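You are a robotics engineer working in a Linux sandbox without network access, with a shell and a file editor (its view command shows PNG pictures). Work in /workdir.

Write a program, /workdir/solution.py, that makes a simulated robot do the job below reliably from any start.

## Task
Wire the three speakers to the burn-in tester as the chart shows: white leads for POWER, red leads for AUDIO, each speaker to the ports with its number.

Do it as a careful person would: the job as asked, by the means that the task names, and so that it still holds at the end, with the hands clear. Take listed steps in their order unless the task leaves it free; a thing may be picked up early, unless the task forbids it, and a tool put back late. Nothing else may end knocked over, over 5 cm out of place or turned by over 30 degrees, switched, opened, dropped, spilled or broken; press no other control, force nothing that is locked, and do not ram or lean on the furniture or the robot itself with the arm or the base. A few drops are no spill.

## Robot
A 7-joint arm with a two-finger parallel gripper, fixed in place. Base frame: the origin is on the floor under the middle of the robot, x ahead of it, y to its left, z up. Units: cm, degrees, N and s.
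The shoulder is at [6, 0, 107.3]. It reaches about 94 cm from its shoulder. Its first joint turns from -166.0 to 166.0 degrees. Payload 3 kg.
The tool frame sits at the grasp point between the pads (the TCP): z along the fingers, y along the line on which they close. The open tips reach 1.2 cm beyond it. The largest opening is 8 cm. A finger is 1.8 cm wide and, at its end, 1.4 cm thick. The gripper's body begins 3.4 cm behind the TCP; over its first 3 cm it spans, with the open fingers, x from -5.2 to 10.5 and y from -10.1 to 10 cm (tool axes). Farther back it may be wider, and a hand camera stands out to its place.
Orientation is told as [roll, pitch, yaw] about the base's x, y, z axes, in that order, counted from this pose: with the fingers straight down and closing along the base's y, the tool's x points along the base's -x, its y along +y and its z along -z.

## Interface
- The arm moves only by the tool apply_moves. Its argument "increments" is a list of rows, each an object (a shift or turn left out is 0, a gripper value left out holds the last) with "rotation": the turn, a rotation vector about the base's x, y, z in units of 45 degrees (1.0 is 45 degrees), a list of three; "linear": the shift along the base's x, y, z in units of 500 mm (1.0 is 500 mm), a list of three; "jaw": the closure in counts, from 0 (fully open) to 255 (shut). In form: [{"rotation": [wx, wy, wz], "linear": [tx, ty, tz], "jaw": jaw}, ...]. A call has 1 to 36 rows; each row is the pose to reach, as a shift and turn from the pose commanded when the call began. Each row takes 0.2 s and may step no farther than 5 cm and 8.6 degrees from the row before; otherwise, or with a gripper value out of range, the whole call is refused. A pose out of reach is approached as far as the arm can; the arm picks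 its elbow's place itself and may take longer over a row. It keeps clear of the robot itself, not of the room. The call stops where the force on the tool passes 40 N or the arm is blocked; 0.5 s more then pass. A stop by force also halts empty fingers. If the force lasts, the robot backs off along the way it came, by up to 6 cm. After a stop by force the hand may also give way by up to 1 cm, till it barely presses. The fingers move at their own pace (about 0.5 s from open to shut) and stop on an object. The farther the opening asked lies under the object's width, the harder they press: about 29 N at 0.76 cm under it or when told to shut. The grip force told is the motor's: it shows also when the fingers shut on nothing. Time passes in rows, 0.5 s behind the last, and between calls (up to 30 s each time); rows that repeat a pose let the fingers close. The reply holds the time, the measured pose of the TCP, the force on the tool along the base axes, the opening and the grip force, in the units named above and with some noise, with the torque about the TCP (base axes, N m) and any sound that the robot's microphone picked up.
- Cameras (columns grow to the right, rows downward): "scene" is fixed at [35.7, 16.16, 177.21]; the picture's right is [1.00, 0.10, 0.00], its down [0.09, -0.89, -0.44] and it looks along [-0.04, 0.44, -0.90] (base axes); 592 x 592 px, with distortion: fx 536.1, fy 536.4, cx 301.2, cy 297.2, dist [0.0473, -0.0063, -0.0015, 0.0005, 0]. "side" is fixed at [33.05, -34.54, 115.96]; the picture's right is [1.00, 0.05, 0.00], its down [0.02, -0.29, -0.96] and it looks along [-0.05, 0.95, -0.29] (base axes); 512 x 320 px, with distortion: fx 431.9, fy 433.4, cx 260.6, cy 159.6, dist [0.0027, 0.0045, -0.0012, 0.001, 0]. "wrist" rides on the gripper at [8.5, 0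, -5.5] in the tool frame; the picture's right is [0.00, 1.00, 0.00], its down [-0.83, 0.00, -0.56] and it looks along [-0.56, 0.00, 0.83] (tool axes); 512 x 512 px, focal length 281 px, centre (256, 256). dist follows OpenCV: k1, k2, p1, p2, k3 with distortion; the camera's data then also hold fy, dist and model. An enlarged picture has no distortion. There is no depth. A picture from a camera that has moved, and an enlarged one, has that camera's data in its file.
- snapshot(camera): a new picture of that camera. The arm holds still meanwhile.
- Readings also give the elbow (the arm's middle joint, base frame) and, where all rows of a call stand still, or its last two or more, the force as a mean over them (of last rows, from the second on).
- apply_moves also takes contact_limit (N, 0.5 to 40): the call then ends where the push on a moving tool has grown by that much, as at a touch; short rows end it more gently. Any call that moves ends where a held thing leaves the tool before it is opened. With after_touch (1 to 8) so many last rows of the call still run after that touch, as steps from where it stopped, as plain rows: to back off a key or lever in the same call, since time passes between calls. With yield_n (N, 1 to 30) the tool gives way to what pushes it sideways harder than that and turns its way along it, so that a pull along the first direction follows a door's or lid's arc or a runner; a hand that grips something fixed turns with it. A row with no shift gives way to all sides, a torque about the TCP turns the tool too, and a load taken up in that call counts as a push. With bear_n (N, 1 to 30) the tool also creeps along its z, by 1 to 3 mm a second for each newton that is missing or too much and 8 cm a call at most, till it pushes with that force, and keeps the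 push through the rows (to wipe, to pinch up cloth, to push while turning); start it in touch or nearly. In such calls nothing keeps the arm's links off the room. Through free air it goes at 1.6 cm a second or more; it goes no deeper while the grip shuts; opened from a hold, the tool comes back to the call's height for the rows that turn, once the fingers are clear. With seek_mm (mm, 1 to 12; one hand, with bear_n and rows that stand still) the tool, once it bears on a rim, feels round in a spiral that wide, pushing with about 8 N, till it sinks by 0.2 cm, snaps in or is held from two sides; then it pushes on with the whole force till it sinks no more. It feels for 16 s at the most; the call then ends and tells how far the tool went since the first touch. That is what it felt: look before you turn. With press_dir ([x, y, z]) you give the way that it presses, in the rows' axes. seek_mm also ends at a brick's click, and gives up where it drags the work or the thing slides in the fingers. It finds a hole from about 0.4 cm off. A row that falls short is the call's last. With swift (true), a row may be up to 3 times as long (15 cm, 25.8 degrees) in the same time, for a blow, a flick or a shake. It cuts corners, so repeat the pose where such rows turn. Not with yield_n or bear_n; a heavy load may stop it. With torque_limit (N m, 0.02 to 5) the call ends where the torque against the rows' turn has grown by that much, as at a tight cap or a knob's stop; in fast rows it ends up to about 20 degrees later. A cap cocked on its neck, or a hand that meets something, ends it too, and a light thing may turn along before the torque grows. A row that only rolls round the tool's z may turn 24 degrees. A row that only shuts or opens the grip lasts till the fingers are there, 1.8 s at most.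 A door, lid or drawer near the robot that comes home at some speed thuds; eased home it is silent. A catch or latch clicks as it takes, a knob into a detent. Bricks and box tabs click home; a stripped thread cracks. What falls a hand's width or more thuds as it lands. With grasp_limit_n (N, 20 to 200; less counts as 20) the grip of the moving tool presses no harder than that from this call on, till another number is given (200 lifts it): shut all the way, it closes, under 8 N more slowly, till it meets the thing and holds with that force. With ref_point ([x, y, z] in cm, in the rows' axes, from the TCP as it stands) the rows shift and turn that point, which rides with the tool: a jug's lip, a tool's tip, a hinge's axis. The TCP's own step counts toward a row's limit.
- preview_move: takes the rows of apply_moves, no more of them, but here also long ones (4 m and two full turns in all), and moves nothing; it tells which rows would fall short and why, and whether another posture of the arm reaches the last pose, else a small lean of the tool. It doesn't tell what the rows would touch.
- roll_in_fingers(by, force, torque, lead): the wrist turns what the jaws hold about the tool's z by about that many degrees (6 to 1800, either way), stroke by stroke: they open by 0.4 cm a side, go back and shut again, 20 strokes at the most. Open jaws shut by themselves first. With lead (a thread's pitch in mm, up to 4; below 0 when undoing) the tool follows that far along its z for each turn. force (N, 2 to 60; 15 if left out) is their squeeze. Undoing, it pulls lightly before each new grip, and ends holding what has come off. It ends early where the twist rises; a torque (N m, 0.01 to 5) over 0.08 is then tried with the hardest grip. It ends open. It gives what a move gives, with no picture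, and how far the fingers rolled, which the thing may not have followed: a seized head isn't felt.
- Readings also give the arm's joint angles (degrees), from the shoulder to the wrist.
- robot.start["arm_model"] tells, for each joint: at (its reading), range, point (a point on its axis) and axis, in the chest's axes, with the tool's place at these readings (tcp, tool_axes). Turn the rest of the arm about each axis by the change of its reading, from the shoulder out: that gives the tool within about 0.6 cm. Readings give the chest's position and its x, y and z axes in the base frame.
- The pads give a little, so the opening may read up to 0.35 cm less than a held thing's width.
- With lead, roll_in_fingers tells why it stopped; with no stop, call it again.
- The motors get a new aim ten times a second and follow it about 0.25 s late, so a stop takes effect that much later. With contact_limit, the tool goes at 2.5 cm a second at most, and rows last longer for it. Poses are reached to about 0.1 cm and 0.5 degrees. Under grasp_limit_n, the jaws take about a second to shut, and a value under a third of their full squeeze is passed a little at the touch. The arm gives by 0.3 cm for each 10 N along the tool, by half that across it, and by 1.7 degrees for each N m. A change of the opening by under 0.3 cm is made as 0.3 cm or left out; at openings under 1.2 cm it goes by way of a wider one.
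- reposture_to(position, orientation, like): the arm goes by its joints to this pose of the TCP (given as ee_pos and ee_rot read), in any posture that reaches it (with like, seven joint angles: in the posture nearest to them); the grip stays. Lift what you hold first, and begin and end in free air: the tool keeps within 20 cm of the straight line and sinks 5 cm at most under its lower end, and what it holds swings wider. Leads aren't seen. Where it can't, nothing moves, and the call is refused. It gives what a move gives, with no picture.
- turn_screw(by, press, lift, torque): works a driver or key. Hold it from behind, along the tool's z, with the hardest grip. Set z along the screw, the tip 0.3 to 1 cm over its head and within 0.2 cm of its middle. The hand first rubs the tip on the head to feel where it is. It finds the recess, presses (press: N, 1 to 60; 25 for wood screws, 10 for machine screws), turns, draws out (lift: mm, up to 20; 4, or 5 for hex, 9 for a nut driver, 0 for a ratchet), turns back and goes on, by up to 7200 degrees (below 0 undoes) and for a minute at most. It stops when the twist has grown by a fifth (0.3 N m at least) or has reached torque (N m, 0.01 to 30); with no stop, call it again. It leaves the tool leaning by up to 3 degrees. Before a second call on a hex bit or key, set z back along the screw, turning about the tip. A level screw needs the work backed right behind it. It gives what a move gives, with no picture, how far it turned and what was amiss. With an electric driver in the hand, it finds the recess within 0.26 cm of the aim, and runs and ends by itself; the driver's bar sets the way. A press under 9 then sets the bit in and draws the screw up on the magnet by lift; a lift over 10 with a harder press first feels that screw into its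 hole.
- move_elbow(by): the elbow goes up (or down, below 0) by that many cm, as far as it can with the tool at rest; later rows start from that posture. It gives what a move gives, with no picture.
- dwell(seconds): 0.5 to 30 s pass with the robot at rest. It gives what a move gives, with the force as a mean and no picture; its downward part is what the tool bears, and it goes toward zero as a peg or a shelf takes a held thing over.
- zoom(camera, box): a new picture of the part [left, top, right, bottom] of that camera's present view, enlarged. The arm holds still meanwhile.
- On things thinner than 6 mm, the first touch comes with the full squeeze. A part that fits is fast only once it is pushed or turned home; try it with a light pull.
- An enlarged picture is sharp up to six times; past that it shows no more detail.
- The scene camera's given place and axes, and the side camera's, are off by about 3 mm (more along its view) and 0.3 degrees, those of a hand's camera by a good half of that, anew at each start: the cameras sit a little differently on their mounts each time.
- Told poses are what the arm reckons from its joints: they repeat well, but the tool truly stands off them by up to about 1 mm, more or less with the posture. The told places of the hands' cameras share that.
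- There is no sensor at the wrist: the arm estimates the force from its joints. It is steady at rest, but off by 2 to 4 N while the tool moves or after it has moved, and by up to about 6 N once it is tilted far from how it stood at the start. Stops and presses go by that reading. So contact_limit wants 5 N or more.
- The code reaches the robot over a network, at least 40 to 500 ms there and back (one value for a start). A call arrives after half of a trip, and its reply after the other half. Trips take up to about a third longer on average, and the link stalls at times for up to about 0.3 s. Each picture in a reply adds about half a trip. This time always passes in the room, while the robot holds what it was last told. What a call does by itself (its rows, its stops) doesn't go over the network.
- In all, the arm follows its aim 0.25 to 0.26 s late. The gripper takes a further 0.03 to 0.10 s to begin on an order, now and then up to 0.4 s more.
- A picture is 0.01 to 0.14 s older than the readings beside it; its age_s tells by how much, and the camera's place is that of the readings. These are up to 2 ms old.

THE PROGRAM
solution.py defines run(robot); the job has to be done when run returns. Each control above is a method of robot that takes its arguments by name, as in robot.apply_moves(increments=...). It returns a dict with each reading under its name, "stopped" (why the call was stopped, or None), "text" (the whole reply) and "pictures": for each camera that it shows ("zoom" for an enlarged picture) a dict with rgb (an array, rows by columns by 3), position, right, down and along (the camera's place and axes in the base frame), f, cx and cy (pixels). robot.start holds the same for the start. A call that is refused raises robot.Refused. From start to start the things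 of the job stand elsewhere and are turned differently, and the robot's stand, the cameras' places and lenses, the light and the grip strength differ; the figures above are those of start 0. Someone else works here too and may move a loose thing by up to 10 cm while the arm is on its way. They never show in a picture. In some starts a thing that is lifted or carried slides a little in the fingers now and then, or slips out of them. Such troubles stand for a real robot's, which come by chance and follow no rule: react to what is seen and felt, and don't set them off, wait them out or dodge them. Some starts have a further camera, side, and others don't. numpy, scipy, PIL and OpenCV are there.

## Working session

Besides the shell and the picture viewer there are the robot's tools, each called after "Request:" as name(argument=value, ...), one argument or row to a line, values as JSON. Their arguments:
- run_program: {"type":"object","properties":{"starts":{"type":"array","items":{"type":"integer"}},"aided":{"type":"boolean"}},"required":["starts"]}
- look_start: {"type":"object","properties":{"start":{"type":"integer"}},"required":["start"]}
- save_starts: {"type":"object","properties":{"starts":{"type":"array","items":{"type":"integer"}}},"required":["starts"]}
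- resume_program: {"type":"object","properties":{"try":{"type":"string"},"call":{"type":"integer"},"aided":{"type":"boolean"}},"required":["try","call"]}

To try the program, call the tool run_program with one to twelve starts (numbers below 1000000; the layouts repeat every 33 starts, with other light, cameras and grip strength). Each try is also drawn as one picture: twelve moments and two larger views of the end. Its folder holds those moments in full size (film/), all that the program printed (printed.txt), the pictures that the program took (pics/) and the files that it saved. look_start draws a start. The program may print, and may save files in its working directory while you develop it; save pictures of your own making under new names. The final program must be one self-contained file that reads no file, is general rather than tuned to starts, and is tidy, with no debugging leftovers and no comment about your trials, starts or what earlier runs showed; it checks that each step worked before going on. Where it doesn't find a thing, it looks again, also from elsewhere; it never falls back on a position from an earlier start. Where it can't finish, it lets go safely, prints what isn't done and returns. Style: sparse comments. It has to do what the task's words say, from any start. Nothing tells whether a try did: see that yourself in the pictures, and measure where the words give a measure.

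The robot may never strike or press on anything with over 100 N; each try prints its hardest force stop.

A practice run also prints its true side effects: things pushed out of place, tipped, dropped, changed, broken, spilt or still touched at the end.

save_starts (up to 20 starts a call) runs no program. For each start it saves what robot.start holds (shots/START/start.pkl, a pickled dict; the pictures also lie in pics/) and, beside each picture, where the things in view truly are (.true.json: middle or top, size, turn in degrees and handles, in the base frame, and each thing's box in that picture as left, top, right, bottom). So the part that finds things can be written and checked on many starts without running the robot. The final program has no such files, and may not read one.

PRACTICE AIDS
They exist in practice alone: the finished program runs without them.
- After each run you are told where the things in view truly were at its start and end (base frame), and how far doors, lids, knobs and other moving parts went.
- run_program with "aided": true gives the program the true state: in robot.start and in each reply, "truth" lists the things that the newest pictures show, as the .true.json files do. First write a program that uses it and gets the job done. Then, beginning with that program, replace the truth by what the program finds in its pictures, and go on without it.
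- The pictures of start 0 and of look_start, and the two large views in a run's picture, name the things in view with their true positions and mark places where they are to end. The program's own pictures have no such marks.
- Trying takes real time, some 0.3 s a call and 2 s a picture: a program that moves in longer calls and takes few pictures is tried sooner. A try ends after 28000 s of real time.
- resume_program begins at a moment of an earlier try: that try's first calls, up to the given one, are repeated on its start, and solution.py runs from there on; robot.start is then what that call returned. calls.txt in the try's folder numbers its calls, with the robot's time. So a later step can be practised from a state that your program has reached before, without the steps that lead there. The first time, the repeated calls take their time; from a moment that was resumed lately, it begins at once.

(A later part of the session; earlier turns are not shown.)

```bash
cd /workdir; cat src/10_arm.py src/20_view.py
```

```text
import itertools

import cv2
import numpy as np
from scipy import ndimage
from scipy.optimize import least_squares
from scipy.spatial import cKDTree
from scipy.spatial.transform import Rotation

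X, Y, Z = np.eye(3)
DOWN = np.diag([-1.0, 1.0, -1.0])


class Trouble(Exception):
    """A step did not work."""


def vec(*a):
    return np.array(a, float)


def unit(a):
    return a / np.maximum(np.linalg.norm(a, axis=-1, keepdims=True), 1e-9)


def wrap(deg):
    return (deg + 180) % 360 - 180


def turn(axis, deg):
    """Rotation matrices about coordinate axis 0, 1 or 2."""
    a = np.radians(deg)
    m = np.zeros(np.shape(a) + (3, 3))
    i, j = (axis + 1) % 3, (axis + 2) % 3
    m[..., axis, axis] = 1
    m[..., i, i] = m[..., j, j] = np.cos(a)
    m[..., j, i] = np.sin(a)
    m[..., i, j] = -np.sin(a)
    return m


def rotvec(m):
    return Rotation.from_matrix(m).as_rotvec(degrees=True)


def rotmat(v):
    return Rotation.from_rotvec(v, degrees=True).as_matrix()


# ---------------------------------------------------------------- kinematics

class Kinematics:
    UPPER, FORE, HAND = vec(8.25, 0, 31.6), vec(-8.25, 0, 38.4), vec(-8.8, 0, 20.7)

    def __init__(self, start):
        model = start["arm_model"]
        self.shoulder = vec(*start["chest position"]) + model["point"][1]
        self.low, self.high = np.array(model["range"], float).T

    def forward(self, q):
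        """TCP, tool axes and Jacobian (cm and radians) for rows of joint angles."""
        r, p, points, axes = np.tile(np.eye(3), (len(q), 1, 1)), np.tile(self.shoulder, (len(q), 1)), [], []
        for i, link in enumerate((0 * X, 0 * X, self.UPPER, self.FORE, 0 * X, self.HAND, 0 * X)):
            points.append(p)
            axes.append(r[:, :, 2 - i % 2])
            r = r @ turn(2 - i % 2, q[:, i])
            p = p + r @ link
        axes = np.array(axes)
        return p, r, np.concatenate([np.cross(axes, p - np.array(points)), 20 * axes], 2).transpose(1, 2, 0)

    def postures(self, p, r, step=3.0):
        """All joint angles within the ranges that reach a pose, sampled along the last joint."""
        q7 = np.arange(self.low[6], self.high[6], step)
        r6 = r @ turn(2, -q7)
        d = np.einsum("nji,nj->ni", r6, p - r6 @ self.HAND - self.shoulder)
        a, b = np.linalg.norm(self.UPPER), np.linalg.norm(self.FORE)
        straight = np.arctan2(self.UPPER[0], self.UPPER[2]) - np.arctan2(self.FORE[0], self.FORE[2])
        found = []
        with np.errstate(invalid="ignore", divide="ignore"):
            q4 = np.degrees(straight + np.arccos(((d * d).sum(1) - a * a - b * b) / (2 * a * b)))
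            v = turn(1, -q4) @ self.UPPER + self.FORE
            for side in (1, -1):
                s5 = -d[:, 1] / v[:, 0]
                c5 = side * np.sqrt(1 - s5 * s5)
                q5 = np.degrees(np.arctan2(s5, c5))
                q6 = np.degrees(np.arctan2(v[:, 0] * c5, v[:, 2]) - np.arctan2(d[:, 0], d[:, 2]))
                q6 = wrap(q6 - 70) + 70
                r3 = r6 @ turn(1, -q6) @ turn(2, -q5) @ turn(1, -q4)
                for s in (1, -1):
                    q1 = np.arctan2(s * r3[:, 1, 2], s * r3[:, 0, 2])
                    q3 = np.arctan2(s * r3[:, 2, 1], -s * r3[:, 2, 0])
                    q2 = s * np.arccos(r3[:, 2, 2])
                    found.append(np.c_[np.degrees(np.c_[q1, q2, q3]), q4, q5, q6, q7])
            q = np.concatenate(found)
            return q[((q > self.low) & (q < self.high)).all(1)]

    def strain(self, q):
        """How awkward postures are: near a limit or a singularity, or with the elbow low or far back."""
        room = np.minimum(q - self.low, self.high - q)
        x, y, z = (turn(2, q[:, 0]) @ turn(1, q[:, 1]) @ turn(2, q[:, 2]) @ self.UPPER).T
        agility = np.linalg.svd(self.forward(q)[2], compute_uv=False)[:, -1]
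        behind = np.maximum(0, -x + 0.8 * np.maximum(y, 0) - 14) * (x < 6)
        return ((np.maximum(0, 20 - room) ** 2).sum(1) / 30 + (np.maximum(0, 14 - z) / 6) ** 2 + (32 - z) / 15
                + (behind / 2) ** 2 + np.maximum(0, 4.5 - agility) ** 2)

    def worst_strain(self, q, path):
        """The arm follows a path with the least joint motion; this is the worst that it meets on the way."""
        worst = self.strain(q)
        for goal, goal_r in path:
            before = q
            for _ in range(4):
                p, r, jac = self.forward(q)
                miss = np.c_[goal - p, 20 * np.radians(rotvec(goal_r @ r.transpose(0, 2, 1)))]
                inverse = jac.transpose(0, 2, 1) @ np.linalg.inv(jac @ jac.transpose(0, 2, 1) + 0.05 * np.eye(6))
                q = q + np.clip(np.degrees((inverse @ miss[..., None])[..., 0]), -15, 15)
            jerk = np.maximum(0, np.abs(q - before).max(1) - 15)
            worst = np.maximum(worst, self.strain(q) + jerk + 100 * (np.linalg.norm(miss, axis=1) > 0.6))
        return worst


# ---------------------------------------------------------------- cameras

class View:
    """A picture with its camera: place p, and axes (right, down, along) as columns of r."""

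    def __init__(self, data):
        self.rgb = data["rgb"]
        self.p = vec(*data["position"])
        u, _, v = np.linalg.svd(np.c_[data["right"], data["down"], data["along"]])
        self.r = u @ v
        self.f, self.c = data["f"], vec(data["cx"], data["cy"])
        self.lens = np.array([[self.f, 0, self.c[0]], [0, data.get("fy", self.f), self.c[1]], [0, 0, 1]])
        self.dist = np.array(data.get("dist", [0] * 5), float)

    def pixel(self, points):
        q = (np.asarray(points) - self.p) @ self.r
        return q[..., :2] / np.maximum(q[..., 2:], 1e-3) * self.f + self.c

    def ray(self, pixels):
        pixels = np.asarray(pixels, float)
        n = cv2.undistortPoints(pixels.reshape(-1, 1, 2), self.lens, self.dist).reshape(-1, 2)
        return (np.c_[n, np.ones(len(n))] @ self.r.T).reshape(pixels.shape[:-1] + (3,))

    def hit(self, pixels, axis, level):
        """Where the rays of pixels meet the plane on which a coordinate has this level."""
        ray = self.ray(pixels)
        return self.p + ray * ((level - self.p[axis]) / ray[..., axis])[..., None]

    def shows(self, points, margin=0):
        uv = self.pixel(points)
        return ((uv > margin) & (uv < vec(*self.rgb.shape[1::-1]) - 1 - margin)).all(-1)

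    def sample(self, points, image=None):
        uv = self.pixel(points).astype(np.float32)
        image = self.rgb if image is None else image
        return cv2.remap(image, uv[..., 0], uv[..., 1], cv2.INTER_LINEAR, borderMode=cv2.BORDER_REPLICATE)


def grid(origin, a, b, span_a, span_b, step):
    """Points of a plane, rows along b and columns along a."""
    s, t = (np.arange(lo, hi + step / 2, step) for lo, hi in (span_a, span_b))
    return origin + s[None, :, None] * a + t[:, None, None] * b


# ---------------------------------------------------------------- the arm

TOO_AWKWARD = 30.0


def hand(heading, lean):
    """Tool axes with the camera behind the fingers, which lean forward along the heading."""
    return turn(2, 90 + heading) @ turn(1, -lean) @ DOWN


def between(p0, r0, p1, r1, step=4.5, swing=8.0):
    w = rotvec(r1 @ r0.T)
    n = max(1, int(np.ceil(max(np.linalg.norm(p1 - p0) / step, np.linalg.norm(w) / swing))))
    return [(p0 + (p1 - p0) * k / n, rotmat(w * k / n) @ r0) for k in range(1, n + 1)]


def route(stops):
    return [pose for a, b in zip(stops, stops[1:]) for pose in between(*a, *b)]


class Arm:
    """The robot, with all poses in a working frame that can be set."""

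    def __init__(self, robot):
        self.robot, self.kin = robot, Kinematics(robot.start)
        self.origin, self.axes = np.zeros(3), np.eye(3)
        self.mount_shift, self.mount_turn = np.zeros(3), np.eye(3)
        self.read(robot.start)
        self.wrist = View(robot.start["pictures"]["wrist"])

    def read(self, reply):
        self.reply = reply
        self.p = (vec(*reply["ee_pos"]) - self.origin) @ self.axes
        self.r = self.axes.T @ Rotation.from_euler("xyz", reply["ee_rot"], degrees=True).as_matrix() @ DOWN
        self.q, self.width = vec(*reply["joint angles"]), reply["grip_width"]
        self.force = vec(*reply["force"]) @ self.axes
        self.stopped = reply["stopped"]
        self.holding = reply["grasp_force"] > 5 and self.width > 0.08

    def shift_frame(self, origin, yaw):
        self.origin, self.axes = self.origin + self.axes @ origin, self.axes @ turn(2, yaw)
        self.read(self.reply)

    def in_base(self, p, r):
        return self.origin + self.axes @ p, self.axes @ r

    def rows(self, path, gap=None):
        rows = [{"linear": list(self.axes @ (p - self.p) / 50),
                 "rotation": list(self.axes @ rotvec(r @ self.r.T) / 45)} for p, r in path]
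        for row in rows if gap is not None else ():
            row["jaw"] = int(np.clip(round(255 * (1 - gap / 8.1)), 0, 255))
        return rows

    def run(self, path, gap=None, **options):
        self.read(self.robot.apply_moves(increments=self.rows(path, gap), **options))

    def line(self, p, r=None, gap=None, step=4.5, rest=1, **options):
        path = between(self.p, self.r, p, self.r if r is None else r, step)
        self.run(path + path[-1:] * rest, gap, **options)

    def go(self, *stops, gap=None, **options):
        """Moves through free air, and makes sure of getting there."""
        path = route([(self.p, self.r), *stops])
        while path:
            start, part, path = (self.p, self.r), path[:34], path[34:]
            self.run(between(*start, *part[0])[:-1] + part + part[-1:] * (not path), gap, **options)
            if self.stopped or np.linalg.norm(self.p - part[-1][0]) > 1 or np.linalg.norm(rotvec(self.r @ part[-1][1].T)) > 3:
                raise Trouble("the arm did not get where it was sent")

    def best_posture(self, stops):
        """Strain and joint angles of the posture to begin these stops in."""
        q = self.kin.postures(*self.in_base(*stops[0]))
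        if not len(q):
            return np.inf, None
        far = np.abs(q - self.q).max(1) / 80
        order = np.argsort(self.kin.strain(q) + far)[:60]
        strain = self.kin.worst_strain(q[order], [self.in_base(*pose) for pose in route(stops)])
        best = (strain + far[order]).argmin()
        return strain[best], q[order[best]]

    def strain_from_here(self, stops):
        return self.kin.worst_strain(self.q[None], [self.in_base(*pose) for pose in route([(self.p, self.r), *stops])])[0]

    def grip(self, gap):
        self.line(self.p, gap=gap)

    def repose(self, p, r, like):
        p, r = self.in_base(p, r)
        angles = Rotation.from_matrix(r @ DOWN).as_euler("xyz", degrees=True)
        try:
            self.read(self.robot.reposture_to(position=list(p), orientation=list(angles), like=list(like)))
        except self.robot.Refused:
            note('refused', self.q, like)
            return False
        if self.stopped:
            raise Trouble("the arm was stopped on its way")
        return True

    def begin(self, stops, posture):
        """Goes to the first of these stops, in a posture from which the others can be reached."""
        if self.repose(*stops[0], posture):
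            return
        for part in (0.5, 0.3, 0.7):
            q = self.q + part * (posture - self.q)
            p, r, _ = self.kin.forward(q[None])
            p, r = (p[0] - self.origin) @ self.axes, self.axes.T @ r[0]
            if self.repose(vec(p[0], min(p[1], -12), max(p[2], 32)), r, q) and self.repose(*stops[0], posture):
                return
        self.go(stops[0])
        if not self.repose(*stops[0], posture) and self.strain_from_here(stops) > TOO_AWKWARD:
            raise Trouble("the arm found no posture for the move")

    def view(self, data):
        view = View(data)
        view.p = (view.p + view.r @ self.mount_shift - self.origin) @ self.axes
        view.r = self.axes.T @ view.r @ self.mount_turn
        return view

    def photo(self):
        return self.view(self.robot.snapshot(camera="wrist")["pictures"]["wrist"])

    def zoom_pixel(self, centre, times):
        size = self.wrist.rgb.shape[0]
        half = int(size / times / 2)
        x, y = (int(v) for v in np.clip(centre, half, size - half))
        return self.view(self.robot.zoom(camera="wrist", box=[x - half, y - half, x + half, y + half])["pictures"]["zoom"])

    def zoom(self, point, times):
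        q = ((point - self.p) @ self.r - EYE[0]) @ EYE[1]
        return self.zoom_pixel(q[:2] / q[2] * self.wrist.f + self.wrist.c, times)


PAD_CORNER = vec(1.04, 0.81, -0.76)
EYE = vec(8.5, 0, -5.55), np.c_[Y, -0.827 * X - 0.5622 * Z, -0.5622 * X + 0.827 * Z]


def pad_corner(view, side):
    """Pixel of the pointed outer corner of a dark finger pad."""
    value = cv2.GaussianBlur(view.rgb.max(2).astype(np.float32), (0, 0), 1)
    pad = np.median(value[200:320, 200:312])
    _, labels, stats, _ = cv2.connectedComponentsWithStats((value < 1.45 * pad + 8).astype(np.uint8))
    rows, cols = np.nonzero(labels[170:400] == 1 + stats[1:, 4].argmax())
    tip = cols * side >= (cols * side).max() - 1
    return vec((cols * side).max() * side, 170 + rows[tip].mean())


def fit_mount(sights):
    """Shift and turn of the hand camera off its told place, from pad corners at known openings."""
    def misses(x):
        out = []
        for view, side, width in sights:
            corner = PAD_CORNER * vec(1, side, 1) + side * width / 2 * Y
            q = ((corner - EYE[0]) @ EYE[1] - x[:3]) @ turn(2, x[3])
            out += list(q[:2] / q[2] * view.f + view.c - pad_corner(view, side))
        return out
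    fit = least_squares(misses, np.zeros(4))
    return fit.x[:3], turn(2, fit.x[3]), np.abs(fit.fun).max()
```

```bash
cd /workdir; cat src/30_tester.py src/40_leads.py
```

```text
# ---------------------------------------------------------------- the tester
# Its frame: x to the right along its face, y into it, z up from the mat.

BUTTONS, BUTTON_SPAN = vec(-1.7, 2.6, 15.3), 22.4


def find_buttons(view, level):
    """The tester's origin and yaw from the speakers' row of three orange buttons at about this level, or None."""
    hsv = cv2.cvtColor(view.rgb, cv2.COLOR_RGB2HSV)
    _, _, stats, centres = cv2.connectedComponentsWithStats(cv2.inRange(hsv, (8, 140, 110), (19, 255, 255)))
    blobs = [i for i in np.argsort(-stats[:, 4])[:25] if i and stats[i, 4] > 8]
    best = None
    for a, b, c in itertools.permutations([view.hit(centres[i], 2, level) for i in blobs], 3):
        span, right = np.linalg.norm(a - c), unit(c - a)
        miss = abs(span - BUTTON_SPAN) / 2 + np.linalg.norm(a + c - 2 * b)
        inward = np.cross(Z, right)
        if miss < 2.5 and (best is None or miss < best[0]) and inward @ b > 0:
            middle = view.p + (b - view.p) * BUTTON_SPAN / span
            best = miss, middle - np.c_[right, inward, Z] @ BUTTONS, np.degrees(np.arctan2(right[1], right[0]))
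    return best and best[1:]


HOLE = {"wide": (1.3, 0.55), "slim": (0.95, 0.38), "red": (0.45, 0.45)}
LOW, HIGH = 3.0, 9.8
TESTER_PORTS = [("wide", vec(x, 0, LOW)) for x in (-13.1, -8.5, -3.9)] + [("red", vec(x, 0, LOW)) for x in (3.9, 8.5, 13.1)]
GROUPS = {"white": (0, 1, 2), "red": (5, 4, 3)}  # the ports in the order in which they are filled
SPEAKERS = (-11.2, 0.0, 11.2)
TESTER_OUTLINE = np.array([(s * x, y, z) for s in (1, -1) for x, y, z in
                           ((17.2, 0, 0), (19.7, 4, 0), (17.2, 0, 6), (16.5, 0, 17), (17, 14, 17))])


def plug_kind(side, index):
    return "red" if index in GROUPS["red"] else "wide" if side == "tester" else "slim"


def find_hole(view, kind, guess, reach):
    """The middle of a port on the face's plane near the guess, and how well it matches."""
    step, rim = 0.02, 0.06
    half = vec(*HOLE[kind]) / 2 + rim
    span = np.round((half + 0.14) / step) * step
    xz = np.abs(grid(0 * X, X, Z, (-span[0], span[0]), (-span[1], span[1]), step)[..., ::2])
    outside = np.linalg.norm(xz, axis=2) - half[0] if kind == "red" else (xz - half).max(2)
    pattern = np.clip(outside / 0.04 + 0.5, 0, 1).astype(np.float32)
    wide = span + reach
    red = view.sample(grid(guess, X, Z, (-wide[0], wide[0]), (-wide[1], wide[1]), step))[..., 0].astype(np.float32)
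    label = np.percentile(red, 75)
    _, score, _, at = cv2.minMaxLoc(cv2.matchTemplate(np.clip(red, 0.6 * label, 0.92 * label), pattern, cv2.TM_CCOEFF_NORMED))
    return guess + vec(at[0] * step - reach, 0, at[1] * step - reach), score


def fit_tester(views):
    """Shift and yaw of the tester against the working frame, from its six ports."""
    sights = []
    for view, (kind, port) in itertools.product(views, TESTER_PORTS):
        if view.shows(port, 45):
            place, score = find_hole(view, kind, port, 1.0)
            if score > 0.75:
                sights.append((view, port, view.pixel(place)))
    if len({port[0] for _, port, _ in sights}) < 4:
        raise Trouble("the tester's ports are not in sight")
    fit = least_squares(lambda x: np.concatenate([v.pixel(x[:3] + turn(2, x[3]) @ port) - uv for v, port, uv in sights]),
                        np.zeros(4), loss="soft_l1")
    return fit.x[:3], fit.x[3], np.median(np.abs(fit.fun))


# ---------------------------------------------------------------- seeing the leads

BODY, NECK, CABLE = 2.6, 1.0, 26.0
WIDTH = {"wide": 1.6, "slim": 1.2, "red": 1.04, "on edge": 0.9}
THICK = {"wide": 0.9, "slim": 0.8, "red": 1.04}
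TIP = {"wide": 0.9, "slim": 0.65, "red": 1.4, "on edge": 0.8}
COLOUR = {"wide": "white", "slim": "white", "red": "red", "on edge": "white"}
GRIPPED = {"wide": 1.52, "slim": 1.15, "red": 0.87}


def blur(image, sigma):
    return cv2.GaussianBlur(image.astype(np.float32), (0, 0), sigma)


def ramp(value, zero, one):
    return np.clip((value - zero) / (one - zero), 0, 1).astype(np.float32)


def disc(radius):
    return cv2.getStructuringElement(cv2.MORPH_ELLIPSE, (2 * int(radius) + 1,) * 2)


def direction(heading):
    a = np.radians(heading)
    return np.stack([-np.sin(a), np.cos(a)], -1)


def heading_of(d):
    return np.degrees(np.arctan2(-d[..., 0], d[..., 1]))


def placed(at, heading, local):
    """Points given as (ahead, to the left) of poses on the mat."""
    d = direction(heading)[..., None, :]
    return np.asarray(at)[..., None, :] + local[:, :1] * d + local[:, 1:] * d[..., ::-1] * vec(-1, 1)


def raised(xy, z):
    return np.concatenate([xy, np.full(np.shape(xy)[:-1] + (1,), z)], -1)


def resample(line, step):
    along = np.r_[0, np.cumsum(np.linalg.norm(np.diff(line, axis=0), axis=1))]
    marks = np.arange(0, along[-1], step)
    return np.c_[np.interp(marks, along, line[:, 0]), np.interp(marks, along, line[:, 1])]


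def patch(along, across):
    return np.array(list(itertools.product(along, across)), float)


class Plug:
    """A plug on the mat; at is the middle of its body."""

    def __init__(self, kind, at, heading, score=0.0):
        self.kind, self.at, self.heading, self.score = kind, np.asarray(at, float), float(wrap(heading)), score

    def point(self, forward):
        return self.at + forward * direction(self.heading)

    def same_as(self, other, distance, angle):
        return np.linalg.norm(self.at - other.at) < distance and abs(wrap(self.heading - other.heading)) < angle


class Map:
    """Pictures from one place, laid out on the mat, with how white and how red each spot is."""

    def __init__(self, views, span_x, span_y, step, mat_edge=None, level=0.45):
        self.corner, self.step, self.eye, self.level = vec(span_x[0], span_y[0]), step, views[0].p, level
        points = grid(level * Z, X, Y, span_x, span_y, step)
        self.x, self.y = points[..., 0], points[..., 1]
        self.rgb, mat = np.zeros(points.shape, np.float32), np.ones(points.shape, np.float32)
        self.seen = np.zeros(self.x.shape, bool)
        for view in views:
            rgb, inside = view.sample(points).astype(np.float32), view.shows(points, 1)
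            self.rgb[inside], mat[inside] = rgb[inside], self.mat_colour(rgb, inside)[inside]
            self.seen |= inside
        r, g, b = blur(self.rgb, 0.04 / step).transpose(2, 0, 1) + 1
        self.bare = (r / b < 1.3 * mat[..., 0] / mat[..., 2]) & self.seen
        self.mat_edge = self.find_edges() if mat_edge is None else mat_edge
        self.shade = {"white": (g / mat[..., 1] - 1) / (np.minimum(2.0, 250 / mat[..., 1]) - 1), "red": (r - g) / mat[..., 1]}
        self.shade["white"] *= ramp(r / b, 0.6, 0.8)
        rim = self.y[:, 0] < self.mat_edge[1] + 0.1
        if rim.any():
            usual = np.median(b[rim & (self.y[:, 0] > self.mat_edge[1] - 1.6)], axis=0) if (rim & (self.y[:, 0] > self.mat_edge[1] - 1.6)).any() else b[0]
            usual = ndimage.median_filter(usual, int(7 / step), mode="mirror")
            self.shade["white"][rim] = (b[rim] - usual) / np.maximum(np.minimum(0.3 * usual, 252 - usual), 12)
        self.ink = {"white": ramp(self.shade["white"], 0.2, 0.7), "red": ramp((r - g) / (r + g), 0.12, 0.4)}
        away = (abs(self.x) < 17.2) & (self.y > 0)
        if self.eye[2] > 25:
            outline = cv2.convexHull(self.cell(self.seen_at(TESTER_OUTLINE)).astype(np.int32))
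            away |= cv2.fillConvexPoly(np.zeros(self.x.shape, np.uint8), outline, 1) > 0
        away |= ~self.seen | (self.x < self.mat_edge[0] + 0.15) | (self.y < self.mat_edge[1] - 1.9)
        solid = ~self.bare & ~away & (self.y > self.mat_edge[1])
        self.solid = cv2.morphologyEx(solid.astype(np.uint8), cv2.MORPH_OPEN, disc(2.0 / step))
        away |= cv2.dilate(self.solid, np.ones((int(0.9 / step),) * 2, np.uint8)) > 0
        for colour in self.ink:
            self.ink[colour][away] = 0
            self.shade[colour] = np.where(away, 0, np.maximum(self.shade[colour], 0)).astype(np.float32)
        self.hidden = away.astype(np.float32)
        self.leads = np.maximum(self.ink["white"], self.ink["red"])

    def mat_colour(self, rgb, inside):
        """The colour of the bare mat about each spot."""
        blue = (inside & (rgb[..., 2] > 1.4 * rgb[..., 0]) & (rgb[..., 2] > 50)).astype(np.float32)
        size = np.maximum((vec(*blue.shape[::-1]) * self.step * 2).astype(int), 2)
        weight, total = (blur(cv2.resize(a, size, interpolation=cv2.INTER_AREA), 4) for a in (blue, rgb * blue[..., None]))
        mean = (rgb * blue[..., None]).sum((0, 1)) / max(blue.sum(), 1) + 1
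        return cv2.resize(((total + 1e-3 * mean) / (weight[..., None] + 1e-3)).astype(np.float32), blue.shape[::-1])

    def find_edges(self):
        rows = self.bare[:, (self.x[0] > -30) & (self.x[0] < 40)].mean(1) > 0.3
        cols = self.bare[(self.y[:, 0] > -20) & (self.y[:, 0] < 0)].mean(0) > 0.3
        return vec(self.x[0, cols.argmax()], self.y[rows.argmax(), 0])

    def seen_at(self, points):
        """Where points in space show in the map."""
        return (self.eye + (points - self.eye) * (self.eye[2] - self.level) / (self.eye[2] - points[..., 2:]))[..., :2]

    def cell(self, xy):
        return (xy - self.corner) / self.step

    def read(self, image, xy):
        c = self.cell(xy)
        return ndimage.map_coordinates(image, [c[..., 1], c[..., 0]], order=1, mode="constant")

    def plug_score(self, kind, at, heading):
        ink, half, tip = self.ink[COLOUR[kind]], WIDTH[kind] / 2, BODY / 2 + TIP[kind]

        def mean(along, across):
            return self.read(ink, placed(at, heading, patch(along, across))).mean(-1)
        length = np.linspace(-1.05, 1.05, 5)
        flanks = np.stack([mean(length, [s * (half + 0.3)]) for s in (1, -1)])
        shoulders = np.stack([mean([-2.0, -2.4], [s * max(half - 0.1, 0.55)]) for s in (1, -1)])
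        beyond = mean([1.75, 2.2] if kind == "red" else [tip + 0.35, tip + 0.8], [-0.25, 0, 0.25])
        return (mean(length, [0.14 - half, half - 0.14]) + 0.5 * mean(length, [0]) + 0.5 * mean([-1.7, -2.1, -2.5, -2.9], [0]) - 1
                - 0.3 * flanks.min(0) - 0.2 * flanks.mean(0) - 0.2 * shoulders.min(0) - 0.1 * shoulders.mean(0) - 0.35 * beyond
                - 0.12 * (kind == "on edge"))

    def polish(self, kind, at, heading):
        moves = np.array(list(itertools.product((0, -1, 1), repeat=3)))
        for size in (0.2, 0.2, 0.1, 0.1, 0.05):
            ats, headings = at + size * moves[:, :2], heading + 25 * size * moves[:, 2]
            scores = self.plug_score(kind, ats, headings)
            near = np.exp((scores - scores.max()) / 0.02)
            at, heading = near @ ats / near.sum(), near @ headings / near.sum()
        return Plug(kind, at, heading, float(self.plug_score(kind, at[None], vec(heading))[0]))

    def plugs(self, kinds):
        """The plugs of these kinds, all of one colour, the clearest first."""
        every = max(1, int(round(0.24 / self.step)))
        thick = blur(self.ink[COLOUR[kinds[0]]], 0.3 / self.step)[::every, ::every] > 0.66
        ats = np.c_[self.x[::every, ::every][thick], self.y[::every, ::every][thick]]
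        headings, found = np.arange(0, 360, 12.0), []
        for kind in kinds if len(ats) else ():
            scores = self.plug_score(kind, ats[:, None], headings[None])
            for _ in range(14):
                i, j = np.unravel_index(scores.argmax(), scores.shape)
                if scores[i, j] < 0.35:
                    break
                found.append(self.polish(kind, ats[i], headings[j]))
                scores[np.linalg.norm(ats - ats[i], axis=1) < 0.9] = 0
        kept = []
        for plug in sorted(found, key=lambda p: -p.score):
            axis = placed(plug.at, plug.heading, patch([-1, 0, 1], [0]))
            if plug.score > 0.5 and all(cKDTree(placed(k.at, k.heading, patch(np.linspace(-1.5, 1.3, 8), [0]))).query(axis)[0].min() > 0.7 for k in kept):
                kept.append(plug)
        return kept

    def breadth(self, plug):
        across = np.arange(-1.1, 1.11, 0.05)
        cuts = self.read(self.shade["white"], placed(plug.at, plug.heading, patch(np.linspace(-0.8, 0.8, 7), across)))
        cuts = cuts.reshape(7, -1)
        return float(np.median(ramp(cuts / max(np.percentile(cuts, 75), 0.1), 0.6, 0.9).sum(1)) * 0.05)

    def trace(self, colour, start, heading, ends):
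        """Follows a cable for its whole length; gives its best course and the best one to each of the plugs."""
        pace, bends = 0.5, vec(0, -6, 6, -13, 13, -22, 22, -34, 34)
        cover = np.maximum(self.ink[colour], np.maximum(0.75 * self.leads, 0.7 * self.hidden))
        fan = patch([0], [-0.3, -0.15, 0, 0.15, 0.3])
        at = np.repeat(placed(start, heading, fan), 5, 0)
        way = heading + np.tile(vec(-24, -12, 0, 12, 24), 5)
        cost, history, arrivals = np.zeros(25), [(at, None)], {}

        def course(n, i):
            points = []
            for places, parents in history[n::-1]:
                points.append(places[i])
                i = i if parents is None else parents[i]
            return np.array(points[::-1])
        for n in range(1, int((CABLE + 3.5) / pace)):
            parent = np.repeat(np.arange(len(at)), len(bends))
            bend = np.tile(bends, len(at))
            way = way[parent] + bend
            at = at[parent] + pace * direction(way)
            middle, left, right = self.read(self.shade[colour], placed(at, way, patch([0], [0, 0.26, -0.26]))).T
            ridge = ramp((middle - np.maximum(left, right)) / np.maximum(middle, 0.3), -0.15, 0.25)
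            gap = 1 - self.read(cover, placed(at, way, patch([-0.25, 0], [0]))).mean(1)
            cost = cost[parent] + 2.5 * gap + 0.25 * (1 - ridge) + (bend / 20) ** 2
            order = np.argsort(cost)
            order = order[cost[order] < cost[order[0]] + 12]
            key = np.round(np.c_[at / 0.18, way % 360 / 11]).astype(np.int64)[order] @ [10 ** 6, 10 ** 2, 1]
            keep = order[np.sort(np.unique(key, return_index=True)[1])[:400]]
            at, way, cost = at[keep], way[keep], cost[keep]
            history.append((at, parent[keep]))
            if n == int(CABLE / pace):
                loose_end = course(n, 0)
            for j, plug in enumerate(ends if n * pace > CABLE - 3.5 else ()):
                forward, aside = ((plug.point(-BODY / 2 - NECK) - at) @ np.c_[direction(plug.heading), direction(plug.heading + 90)]).T
                length = n * pace + forward
                total = (cost * CABLE / (n * pace) + (np.maximum(abs(length - CABLE) - 0.6, 0) / 0.6) ** 2 + (aside / 0.3) ** 2
                         + (wrap(way - plug.heading) / 35) ** 2 + 99 * (abs(forward) > 0.3))
                i = total.argmin()
                if total[i] < min(30, arrivals.get(j, (30,))[0]):
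                    arrivals[j] = total[i], course(n, i), length[i]
        return loose_end, arrivals


def front_edge(view, plug):
    """How far the front of a plug's body lies ahead of where it was thought to be."""
    ahead, left = (np.r_[direction(plug.heading + a), 0] for a in (0, 90))
    top = np.r_[plug.point(BODY / 2), THICK[plug.kind] - 0.03]
    strip = view.sample(grid(top, left, ahead, (-0.16, 0.16), (-1.0, 1.0), 0.02)).mean(1)
    tone = strip[:, 0] - strip[:, 1] if plug.kind == "red" else strip.sum(1)
    drop = -ndimage.gaussian_filter1d(tone, 1.5, order=1)
    first = np.argmax(drop > 0.4 * drop.max())
    return (first + drop[first:first + 6].argmax()) * 0.02 - 1.0


class End:
    """A free plug with its cable; the other end is in this port of the tester, or is the mate lying on the mat."""

    def __init__(self, colour, plug, cable, port=None, mate=None, margin=0.0):
        self.colour, self.plug, self.port, self.mate = colour, plug, port, mate
        self.line = np.array(([plug.at] if plug else []) + list(cable) + ([mate.at] if mate else []))
        self.margin, self.sure = margin, margin > 4
        self.loose = self.sure and port is None
        self.over = []  # the leads that cross this one, and how surely they lie on top

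    def same_lead(self, other):
        return other is self or self.mate is not None and other.plug is self.mate

    def burden(self):
        """What speaks against lifting this lead: loose ones on top of it would be carried off."""
        return sum(surely * (3 if other.port is not None else 14) for other, surely in self.over)


def crossings(a, b):
    a = resample(a, 0.1)
    apart = cKDTree(resample(b, 0.1)).query(a)[0]
    labels, count = ndimage.label(apart < 0.4)
    closest = [i for i, in ndimage.minimum_position(apart, labels, range(1, count + 1))] if count else []
    return [a[i] for i in closest if apart[i] < 0.1]


def dimming(view, end, other, at):
    """How much darker a cable is right beside another one, as it is where it passes under that one."""
    line = resample(end.line, 0.04)
    across = direction(heading_of(np.gradient(ndimage.gaussian_filter1d(line, 4, axis=0, mode="nearest"), axis=0)) + 90)
    apart = np.where(np.linalg.norm(line - at, axis=1) < 3, cKDTree(resample(other.line, 0.04)).query(line)[0], 9)
    cuts = raised(line[:, None] + across[:, None] * np.linspace(-0.08, 0.08, 5)[:, None], 0.45)
    tone = view.sample(cuts)[..., 0 if end.colour == "red" else 2].max(1) + 1.0
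    beside = tone[(apart > 0.15) & (apart < 0.45)]
    return 1 - np.percentile(beside, 25) / np.percentile(tone[apart < 1.2], 75) if len(beside) else 0.0


def find_ends(survey, colour, ports, loose, plugged, last_seen):
    """Pairs the plugs of one colour with the ports in use, and so many loose leads' plugs with each other."""
    seated = cKDTree(np.array([survey.seen_at(port - d * Y) for port in plugged for d in np.arange(0, 3, 0.3)] + [(99, 99)]))
    plugs = [plug for plug in survey.plugs(["wide", "slim", "on edge"] if colour == "white" else ["red"])
             if seated.query(plug.at)[0] > 0.9][:len(ports) + 2 * loose + 2]
    slimness = [ramp(survey.breadth(p), 1.55, 1.2) if colour == "white" else 0.0 for p in plugs]
    roots = [(survey.seen_at(TESTER_PORTS[i][1] - (BODY + NECK) * Y), 180.0) for i in ports]
    roots += [(p.point(-BODY / 2 - NECK), p.heading + 180) for p in plugs]
    traces = [survey.trace(colour, at, heading, plugs) for at, heading in roots]
    first = len(ports)

    def link(a, b):
        tries = [traces[a][1].get(b - first)] + [traces[b][1].get(a - first)] * (a >= first)
        cost = min([t[0] for t in tries if t], default=99)
        if colour == "white":
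            cost += 4 * (1 - (slimness[b - first] if a < first else abs(slimness[a - first] - slimness[b - first])))
        before = last_seen.get(ports[a]) if a < first else None
        if before and before.same_as(plugs[b - first], 0.8, 12):
            cost = min(cost, 20) - 6
        return cost

    def pairings(rest, spare):
        if not rest:
            yield 0.0, {}
            return
        a = rest[0]
        for cost, pairs in pairings(rest[1:], spare):
            yield cost + (20 if a < first else 3 + 10 * ramp(plugs[a - first].score, 0.5, 0.9)), pairs
        for b in rest[1:]:
            if b >= first and (a < first or spare) and link(a, b) < 30:
                for cost, pairs in pairings([n for n in rest[1:] if n != b], spare - (a >= first)):
                    yield cost + link(a, b), {a: b, b: a, **pairs}
    ranked = sorted(pairings(list(range(len(roots))), loose), key=lambda t: t[0])
    best, pairs = ranked[0]
    ends = []
    for a, plug in enumerate(plugs, first):
        b = pairs.get(a)
        margin = min([c for c, other in ranked if min(other.get(a, first), first) != min(pairs.get(a, first), first)] + [best + 30]) - best
        if b is None:
            if plug.score > 0.8:
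                plug.kind = plug.kind if colour == "red" else "slim" if slimness[a - first] > 0.5 else "wide"
                ends.append(End(colour, plug, traces[a][0], margin=margin * (loose > 0 and all(p in pairs for p in range(first)))))
            continue
        if a - first in traces[b][1]:
            cable = traces[b][1][a - first][1][::-1]
        else:
            cable = traces[a][0] if b < first else traces[a][1][b - first][1]
        if colour == "white":
            plug.kind = "slim" if b < first or survey.breadth(plug) < survey.breadth(plugs[b - first]) else "wide"
        ends.append(End(colour, plug, cable, ports[b] if b < first else None, None if b < first else plugs[b - first], margin))
    return ends + [End(colour, None, traces[a][0][::-1], ports[a]) for a in range(first) if a not in pairs]
```

```bash
cd /workdir; cat src/50_plan.py
```

```text
# ---------------------------------------------------------------- planning

HIGH_ABOVE, HOVER = 27.0, 12.0
PICK = {"tester": (32.0, 2.4), "speaker": (20.0, 2.0)}  # lean of the hand; grasp point behind the plug's front
PLUG_IN_LEAN = {"tester": 34.0, "speaker": 20.0}

HAND_POINTS = np.array(
    [(x, y, z) for x, z in ((-2.0, -3.4), (2.0, -3.4), (-2.8, -8), (2.8, -8)) for y in np.linspace(-10.3, 10.3, 15)]
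    + [(x, y, z) for x, z in ((-5.3, -4.55), (-3.6, -4.55), (-5.3, -8.2), (7.55, -6.35), (9.7, -5.05), (11.1, -7.0), (5.5, -9))
       for y in (-1.3, 1.3)]
    + [(5 * np.cos(a), 5 * np.sin(a), z) for a in np.arange(0, 6.2, np.pi / 4) for z in (-11, -18)]
    + [(x, s * y, z) for x in (-1, 1) for s in (-1, 1) for y, z in ((2.7, 1.2), (3.9, -2.3))])


def tip_height(lean):
    """Height of the TCP when the finger tips touch the mat."""
    a = np.radians(lean)
    return 1.2 * np.cos(a) + 0.85 * np.sin(a)


def nearer(xy):
    """The hand comes in high from the robot's side, which spares reach."""
    return vec(xy[0], min(xy[1], 0.75 * xy[1] - 5))


class Room:
    """Heights of what stands on the bench, with a margin round it."""
    CORNER, STEP = vec(-70, -70), 0.5

    def __init__(self, survey, plugged):
        x, y = self.CORNER[:, None, None] + self.STEP * np.mgrid[:240, :320][::-1]
        self.height = np.zeros(x.shape, np.float32)
        xy = np.stack([x, y], -1)
        solid = survey.read(survey.solid.astype(np.float32), xy) > 0.5
        red = survey.read(survey.rgb[..., 0] / (survey.rgb[..., 1] + 1), xy) > 1.6
        labels, count = ndimage.label(solid)
        for i in range(1, count + 1):
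            self.height[labels == i] = 4.5 if red[labels == i].mean() > 0.5 else 10
        blocks = [(0, 19.8, 2, 10, 1.5), (0, 17.1, 0, 12, 6.2), (0, 16.6, 0, 8, 16.4), (0, 32, 11.5, 60, 70), (0, 99, 22, 60, 70),
                  (75, 25.5, -26, 60, 12)] + [(p[0], 0.8, -4, 0, p[2] + 0.4) for p in plugged]
        for middle, half, near, far, top in blocks:
            self.height = np.maximum(self.height, top * ((abs(x - middle) <= half) & (y >= near) & (y <= far)))
        self.height = cv2.dilate(self.height.astype(np.float32), disc(1))
        self.height[self.height > 0] += 0.3

    def top(self, xy):
        i = np.clip(np.round((xy - self.CORNER) / self.STEP).astype(int), 0, np.array(self.height.shape[::-1]) - 1)
        return self.height[i[..., 1], i[..., 0]]

    def hits(self, p, r):
        points = p[..., None, :] + HAND_POINTS @ np.swapaxes(r, -1, -2)
        top = self.top(points[..., :2])
        return ((top > 0) & (points[..., 2] < top)).any(-1)

    def blocks(self, stops):
        path = [stops[0]] + [pose for a, b in zip(stops, stops[1:]) for pose in between(*a, *b, 1.5, 4)]
        return self.hits(np.array([p for p, _ in path]), np.array([r for _, r in path])).any()


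def grasp_pose(at, heading, side):
    lean, back = PICK[side]
    return raised(at + (BODY / 2 - back) * direction(heading), tip_height(lean)), hand(heading, lean)


def tip_rise(view, p, r, kind, side):
    """How far a held plug's tip stands above where it would if it lay level, from how its ends show between the fingers."""
    lean, back = PICK[side]
    axes, floor = r @ hand(0, lean).T, tip_height(lean)

    def outline(x, y, z, outward):
        start = p + axes @ vec(x, y, z - floor)
        strip = view.sample(grid(start, axes[:, 0], outward * axes[:, 2], (-0.05, 0.05), (-0.55, 0.6), 0.01)).mean(1)
        tone = strip[:, 0] - strip[:, 1] if kind == "red" else strip.mean(1)
        dark = np.argmax(tone < tone.min() + max(14, 0.3 * (np.median(tone[:15]) - tone.min())))
        if dark >= 3 and ndimage.gaussian_filter1d(tone, 1.5, order=1)[max(0, dark - 4):dark + 2].min() < -2:
            return outward * (dark * 0.01 - 0.55)
    front = outline(0, back, THICK[kind], 1)
    if front is None or abs(front) > 0.34:
        raise Trouble("the plug has shifted in the fingers")
    corners = [outline(s * (WIDTH[kind] / 2 - 0.27), back - BODY, 0, -1) for s in (1, -1) if kind != "red"]
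    rear = max([c for c in corners if c is not None and abs(c - front) < 0.3], default=None)
    note('inhand', kind, front, rear)
    front -= 0.04
    rear = min(0.5 * front, 0.06 - 0.7 * front) if rear is None else rear - 0.08
    if kind == "wide" and rear - front > 0.045:  # nose down: the front hides behind the rear
        front = min(front, 0.0)
    return front + (front - rear) * TIP[kind] / BODY


def crowding(survey, plug):
    """How much of other leads lies on or by a plug, where the fingers would come down."""
    half = WIDTH[plug.kind] / 2
    fingers = patch(np.arange(-1.9, 0.3, 0.1), [s * (half + d) for s in (1, -1) for d in np.arange(0.45, 2.0, 0.1)])
    flanks = patch(np.arange(0.3, 1.3 + TIP[plug.kind], 0.1), [s * (half + d) for s in (1, -1) for d in (0.45, 0.6)])
    other = survey.ink["white" if plug.kind == "red" else "red"]
    on_top = survey.read(other, placed(plug.at, plug.heading, patch(np.arange(-2, 1.0, 0.1), np.arange(-half, half, 0.1))))
    beside = survey.read(survey.leads, placed(plug.at, plug.heading, np.r_[fingers, flanks]))
    return ((beside > 0.6).sum() + (on_top > 0.6).sum()) * 0.01


def show_pose(port, side):
    """Holding a plug up to the camera, with a speaker's black face behind it."""
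    speaker = min(SPEAKERS, key=lambda x: abs(x - port[0]))
    return vec(speaker + np.copysign(2.5, port[0] - speaker), -7.0, 13.9 if side == "tester" else 15.3), hand(0, PLUG_IN_LEAN[side])


# For each of the tester's ports: where a hanging lead is let down, so that the six free ends fan out.
LAYING = np.array([(-33, -7), (-30, -11.3), (-24, -15.6), (23, -14.5), (30, -10.5), (35, -6)])


def laying_stops(index):
    x, y = LAYING[index]
    side, lean = np.sign(x), PLUG_IN_LEAN["tester"]
    return [(vec(x, y, 34), hand(15 * (index == 0), lean)), (vec(x - 2 * side, y, 26), hand(0, lean)),
            (vec(x - 12 * side, 0.5 * y - 4, 17), hand(0, lean))]


def laid_course(index):
    """About where the lead of a port comes to lie."""
    x, (far, y) = TESTER_PORTS[index][1][0], LAYING[index]
    return resample(np.array([(x, -3), (1.05 * x, -12), (0.7 * x + 0.3 * far, 0.4 * y - 15), (0.97 * far, y - 7)]), 0.5)


class Job:
    """Taking one plug to one port."""

    def __init__(self, end, side, index, port):
        self.end, self.side, self.index, self.port = end, side, index, port
        self.posture = None

    def stops(self, plug):
        """From above the plug, down to it, and on to showing it to the camera."""
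        p, r = grasp_pose(plug.at, plug.heading, self.side)
        lean, clear = PLUG_IN_LEAN[self.side], min(p[1], -12.5)
        stops = [(raised(nearer(p), HIGH_ABOVE), r), (raised(p[:2], HOVER), r), (p, r), (p + 2.5 * Z, r)]
        if p[1] > clear + 1:
            stops.append((vec(p[0], clear, 6.5), r))
        if self.side == "tester":
            stops.append((vec(p[0], clear, 22), r))
            rest = laying_stops(self.index)
            stops.append((vec(0.6 * p[0] + 0.4 * rest[0][0][0], clear, 32), hand(plug.heading / 2, lean)))
        else:
            rest = [(vec(np.clip(p[0], self.port[0] - 8, self.port[0] + 8), max(clear, -15.0), 12), hand(0, lean))]
            stops.append(((stops[-1][0] + rest[0][0]) / 2 + 2 * Z, hand(plug.heading / 2, lean)))
        return stops + rest + [show_pose(self.port, self.side)]

    def plan(self, arm, room, plug):
        """The strain on the arm; infinite if the hand would hit something."""
        stops = self.stops(plug)
        if room.blocks(stops[:-1]):
            return np.inf
        r = stops[-1][1]
        stops += [(self.port + vec(0, -6, 0), r), (self.port + vec(0, -2, 1), r), (vec(self.port[0], -10, HIGH_ABOVE), r)]
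        strain, self.posture = arm.best_posture(stops)
        return strain


def wrist_place(arm, p, r):
    """Where the wrist is, from the shoulder."""
    return p - Kinematics.HAND[2] * r[..., 2] - (arm.kin.shoulder - arm.origin) @ arm.axes


def stretch(arm, p, r):
    """How far the arm has to reach at the least, from its shoulder to its wrist joint."""
    x, y, z = np.moveaxis((wrist_place(arm, p, r)[..., None, :] @ r)[..., 0, :], -1, 0)
    return np.hypot(np.hypot(x, y) + Kinematics.HAND[0], z)


class Goodness:
    """How far a plug's pose lies inside (above 0) or outside the poses from which it can be taken, in cm."""

    def __init__(self, arm, room, survey, side):
        self.corner, self.step = vec(-46, -34, -180), vec(1.5, 1.5, 10)
        x, y, heading = self.corner[:, None, None, None] + self.step[:, None, None, None] * np.mgrid[:66, :31, :36]
        p, r = grasp_pose(np.stack([x, y], -1), heading, side)
        bearing = heading - heading_of(wrist_place(arm, p, r))
        good = (~room.hits(p, r) & (stretch(arm, p, r) < 66.5) & (bearing > -125) & (abs(heading) < 140)
                & (x > survey.mat_edge[0] + 2) & (y > survey.mat_edge[1]))
        depth = [ndimage.distance_transform_edt(m, sampling=(1.5, 1.5, 1.2)) for m in (good, ~good)]
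        self.depth = depth[0] - depth[1]

    def __call__(self, at, heading):
        index = (np.concatenate([at, wrap(heading)[..., None]], -1) - self.corner) / self.step
        return ndimage.map_coordinates(self.depth, np.moveaxis(index, -1, 0), order=1, mode="nearest")


def resting_shapes(port):
    """Natural ways for a loose lead to lie, or one that comes from this port: points 1 cm apart, from the plug back."""
    if port is None:
        x, y, heading = np.mgrid[-20:31:2.5, -21:-7:2, -120:121:15].reshape(3, -1)
        return placed(np.c_[x, y], heading, patch(-np.arange(31), [0]))
    bend, middle = np.mgrid[-140:141:14, 7:20:2].reshape(2, -1, 1)
    courses = 180 + bend * ramp(np.arange(28), middle - 7, middle + 7)
    return (root(port) + np.cumsum(direction(courses), 1))[:, ::-1]


def root(port):
    return TESTER_PORTS[port][1][:2] - (0, BODY + NECK)


class Hold:
    """A grip on a lead, so many cm from a plug; the course is the cable's way toward that plug once it is gripped."""

    def __init__(self, cost, link, at, course, flip, lean, gap):
        self.cost, self.link, self.at, self.course, self.flip, self.lean, self.gap = cost, link, at, course, flip, lean, gap

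    def pose(self, xy, height=0.0, swing=0.0):
        return raised(xy, tip_height(self.lean) + height), hand(self.course + self.flip + swing, self.lean)


class Shift:
    """Lifting a lead and laying it down in a new shape, in which its plug can be taken."""

    def __init__(self, cost, end, hold, shape, swing, roots, outcome):
        self.cost, self.end, self.hold, self.tied, self.outcome, self.posture = cost, end, hold, bool(roots), outcome, None
        at, goal, length = hold.at, shape[hold.link], len(shape) - hold.link
        clear = vec(at[0], min(at[1], -12.5))
        if roots:
            lift, anchor = min(8, length / 3.5), np.mean(roots, 0)
            way = [(at, 2.5, 0), ((at + clear) / 2, lift, 0), ((clear + goal) / 2, lift, swing / 2), (goal, lift, swing)]
            way = [(anchor + (xy - anchor) * min(1, 0.85 * length / np.linalg.norm(xy - anchor)), z, s) for xy, z, s in way]
        else:
            tail, ahead = shape[-1], unit(goal - shape[-1])
            way = [(at, 2.5, 0), (clear, 5, 0), (clear, 0.7 * length, 0), ((clear + tail + 7 * ahead) / 2, length + 1, swing / 2)]
            way += [(tail + d * ahead, z, swing) for d, z in ((7, length + 1), (9, length - 6), (0.62 * length, 0.5 * length))]
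        way = [(nearer(at), HIGH_ABOVE, 0), (at, HOVER, 0), (at, 0, 0)] + way + [(goal, z, swing) for z in (2.5, 0, HOVER)]
        self.stops = [hold.pose(*stop) for stop in way]


class ShiftPlanner:
    """Finds shifts of one lead, which may come from any of these ports, or is loose if there are none."""

    def __init__(self, arm, room, survey, goodness, ends, end, ports):
        self.arm, self.room, self.survey, self.end, self.roots = arm, room, survey, end, [root(port) for port in ports]
        strangers = [e for e in ends if not end.same_lead(e)]
        lines = [np.concatenate([[(99, 99)]] + [resample(e.line, 0.2) for e in group])
                 for group in (strangers, [e for e in strangers if not e.loose])]
        self.others, self.tied_others = cKDTree(np.r_[self.other_ink(), lines[0]]), cKDTree(lines[1])
        self.shapes = shapes = np.concatenate([resting_shapes(port) for port in ports or [None]])
        self.headings = heading_of(shapes[:, 0] - shapes[:, 2])
        self.depth, self.space = goodness(shapes[:, 0], self.headings), self.others.query(shapes)[0]
        plugs = cKDTree([e.plug.at for e in strangers if e.plug] + [(99, 99)])
        self.clutter = (0.06 * (self.space < 1).sum(1) + 0.3 * (plugs.query(shapes)[0] < 2.5).sum(1)
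                        + np.maximum(0, survey.mat_edge + (2.5 if ports else 4.5) - shapes).sum((1, 2))
                        + (room.top(shapes[:, :26 if ports else None]) > 0).sum(1))

    def other_ink(self):
        survey = self.survey
        inked = np.c_[survey.x[::2, ::2].ravel(), survey.y[::2, ::2].ravel()][survey.leads[::2, ::2].ravel() > 0.6]
        inked = inked[cKDTree(resample(self.end.line, 0.2)).query(inked)[0] > 0.45]
        for plug in filter(None, (self.end.plug, self.end.mate)):
            local = (inked - plug.at) @ np.c_[direction(plug.heading), direction(plug.heading + 90)]
            inked = inked[(abs(local[:, 0] - 0.3) > 2.7) | (abs(local[:, 1]) > WIDTH[plug.kind] / 2 + 0.35)]
        return inked

    def holds(self, chain, plug, failures):
        courses = np.unwrap(heading_of(chain[:-1] - chain[1:])[::-1] % 360, period=360)[::-1]
        for link in [0] * (plug is not None) + [4, 5, 6, 7, 8, 10, 12, 14, 16, 18]:
            if link > len(chain) - 9:
                break
            at, course = chain[link], courses[max(link - 1, 0):link + 1].mean()
            if link and self.survey.read(self.survey.leads, at[None])[0] < 0.5 or at[1] < self.survey.mat_edge[1] - 1.5:
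                continue
            found, tried = [], sum(np.linalg.norm(at - f) < 2.5 for f in failures)
            for askew, spare in itertools.product((0, 25, -25, 45, -45, 62, -62)[:7 if link else 5], (2.2, 1.1)):
                gap = (0.4 if link else WIDTH[plug.kind]) + spare + 1.8 * np.tan(np.radians(abs(askew)))
                feet = placed(at, course + askew, patch((-0.8, 0, 0.8), np.linspace(-gap / 2 - 1.3, gap / 2 + 1.3, 17)))
                cost = (0.3 * link + (askew / 28) ** 2 - 0.2 * spare + 3 * tried + 6 * (self.others.query(feet)[0].min() < 0.3)
                        + 30 * (self.tied_others.query(feet)[0].min() < 0.4))
                for flip, lean in itertools.product((0, 180), (0, 15, 30)):
                    hold = Hold(cost + lean / 20, link, at, course + askew, flip, lean, gap)
                    if not self.room.hits(*hold.pose(at)) and stretch(self.arm, *hold.pose(at)) < 71:
                        found.append(hold)
            for flip in (0, 180):
                best = {(h.course, h.lean): h for h in sorted(found, key=lambda h: -h.cost) if h.flip == flip}
                yield from sorted(best.values(), key=lambda h: h.cost)[:2]

    def layings(self, hold, toll=0.0, far_end=False):
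        """A few good ways to lay the lead down from this hold."""
        shapes = self.shapes[:, ::-1] if far_end else self.shapes
        doubt, goals = 2.5 * far_end + 0.2 * hold.link, shapes[:, hold.link]
        course = heading_of(shapes[:, max(hold.link - 1, 0)] - shapes[:, hold.link + 1])
        swings = course % 360 - hold.course if self.roots else wrap(course - hold.course)
        cost = (toll + hold.cost + 2.5 * far_end + self.clutter + np.maximum(0, 3.5 + doubt - self.depth) + abs(swings) / 80
                + 1.5 * np.maximum(0, 4 + doubt / 2 - self.space[:, :3].min(1)) + 0.03 * np.linalg.norm(goals - hold.at, axis=1))
        for place in self.roots:
            cost += 99 * (np.linalg.norm(goals - place, axis=1) > 0.89 * (28 - hold.link))
            cost += abs(heading_of(place - goals) - heading_of(place - hold.at)) / 20 / len(self.roots)
        best = np.argsort(cost)[:150]
        pose = hold.pose(goals[best], 0, swings[best])
        best = best[~self.room.hits(*pose) & (stretch(self.arm, *pose) < 69) & (cost[best] < 90)]
        return [Shift(cost[i], self.end, hold, shapes[i], swings[i], self.roots, Plug("red", self.shapes[i, 0], self.headings[i]))
                for i in best[[k for k in (0, 3, 10, 30) if k < len(best)]]]

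    def options(self, failures, toll):
        chain = resample(self.end.line, 1.0)
        found = [shift for hold in self.holds(chain, self.end.plug, failures) for shift in self.layings(hold, toll)]
        if self.end.mate and not self.roots:
            found += [shift for hold in self.holds(chain[::-1], self.end.mate, failures) for shift in self.layings(hold, toll, True)]
        return found
```

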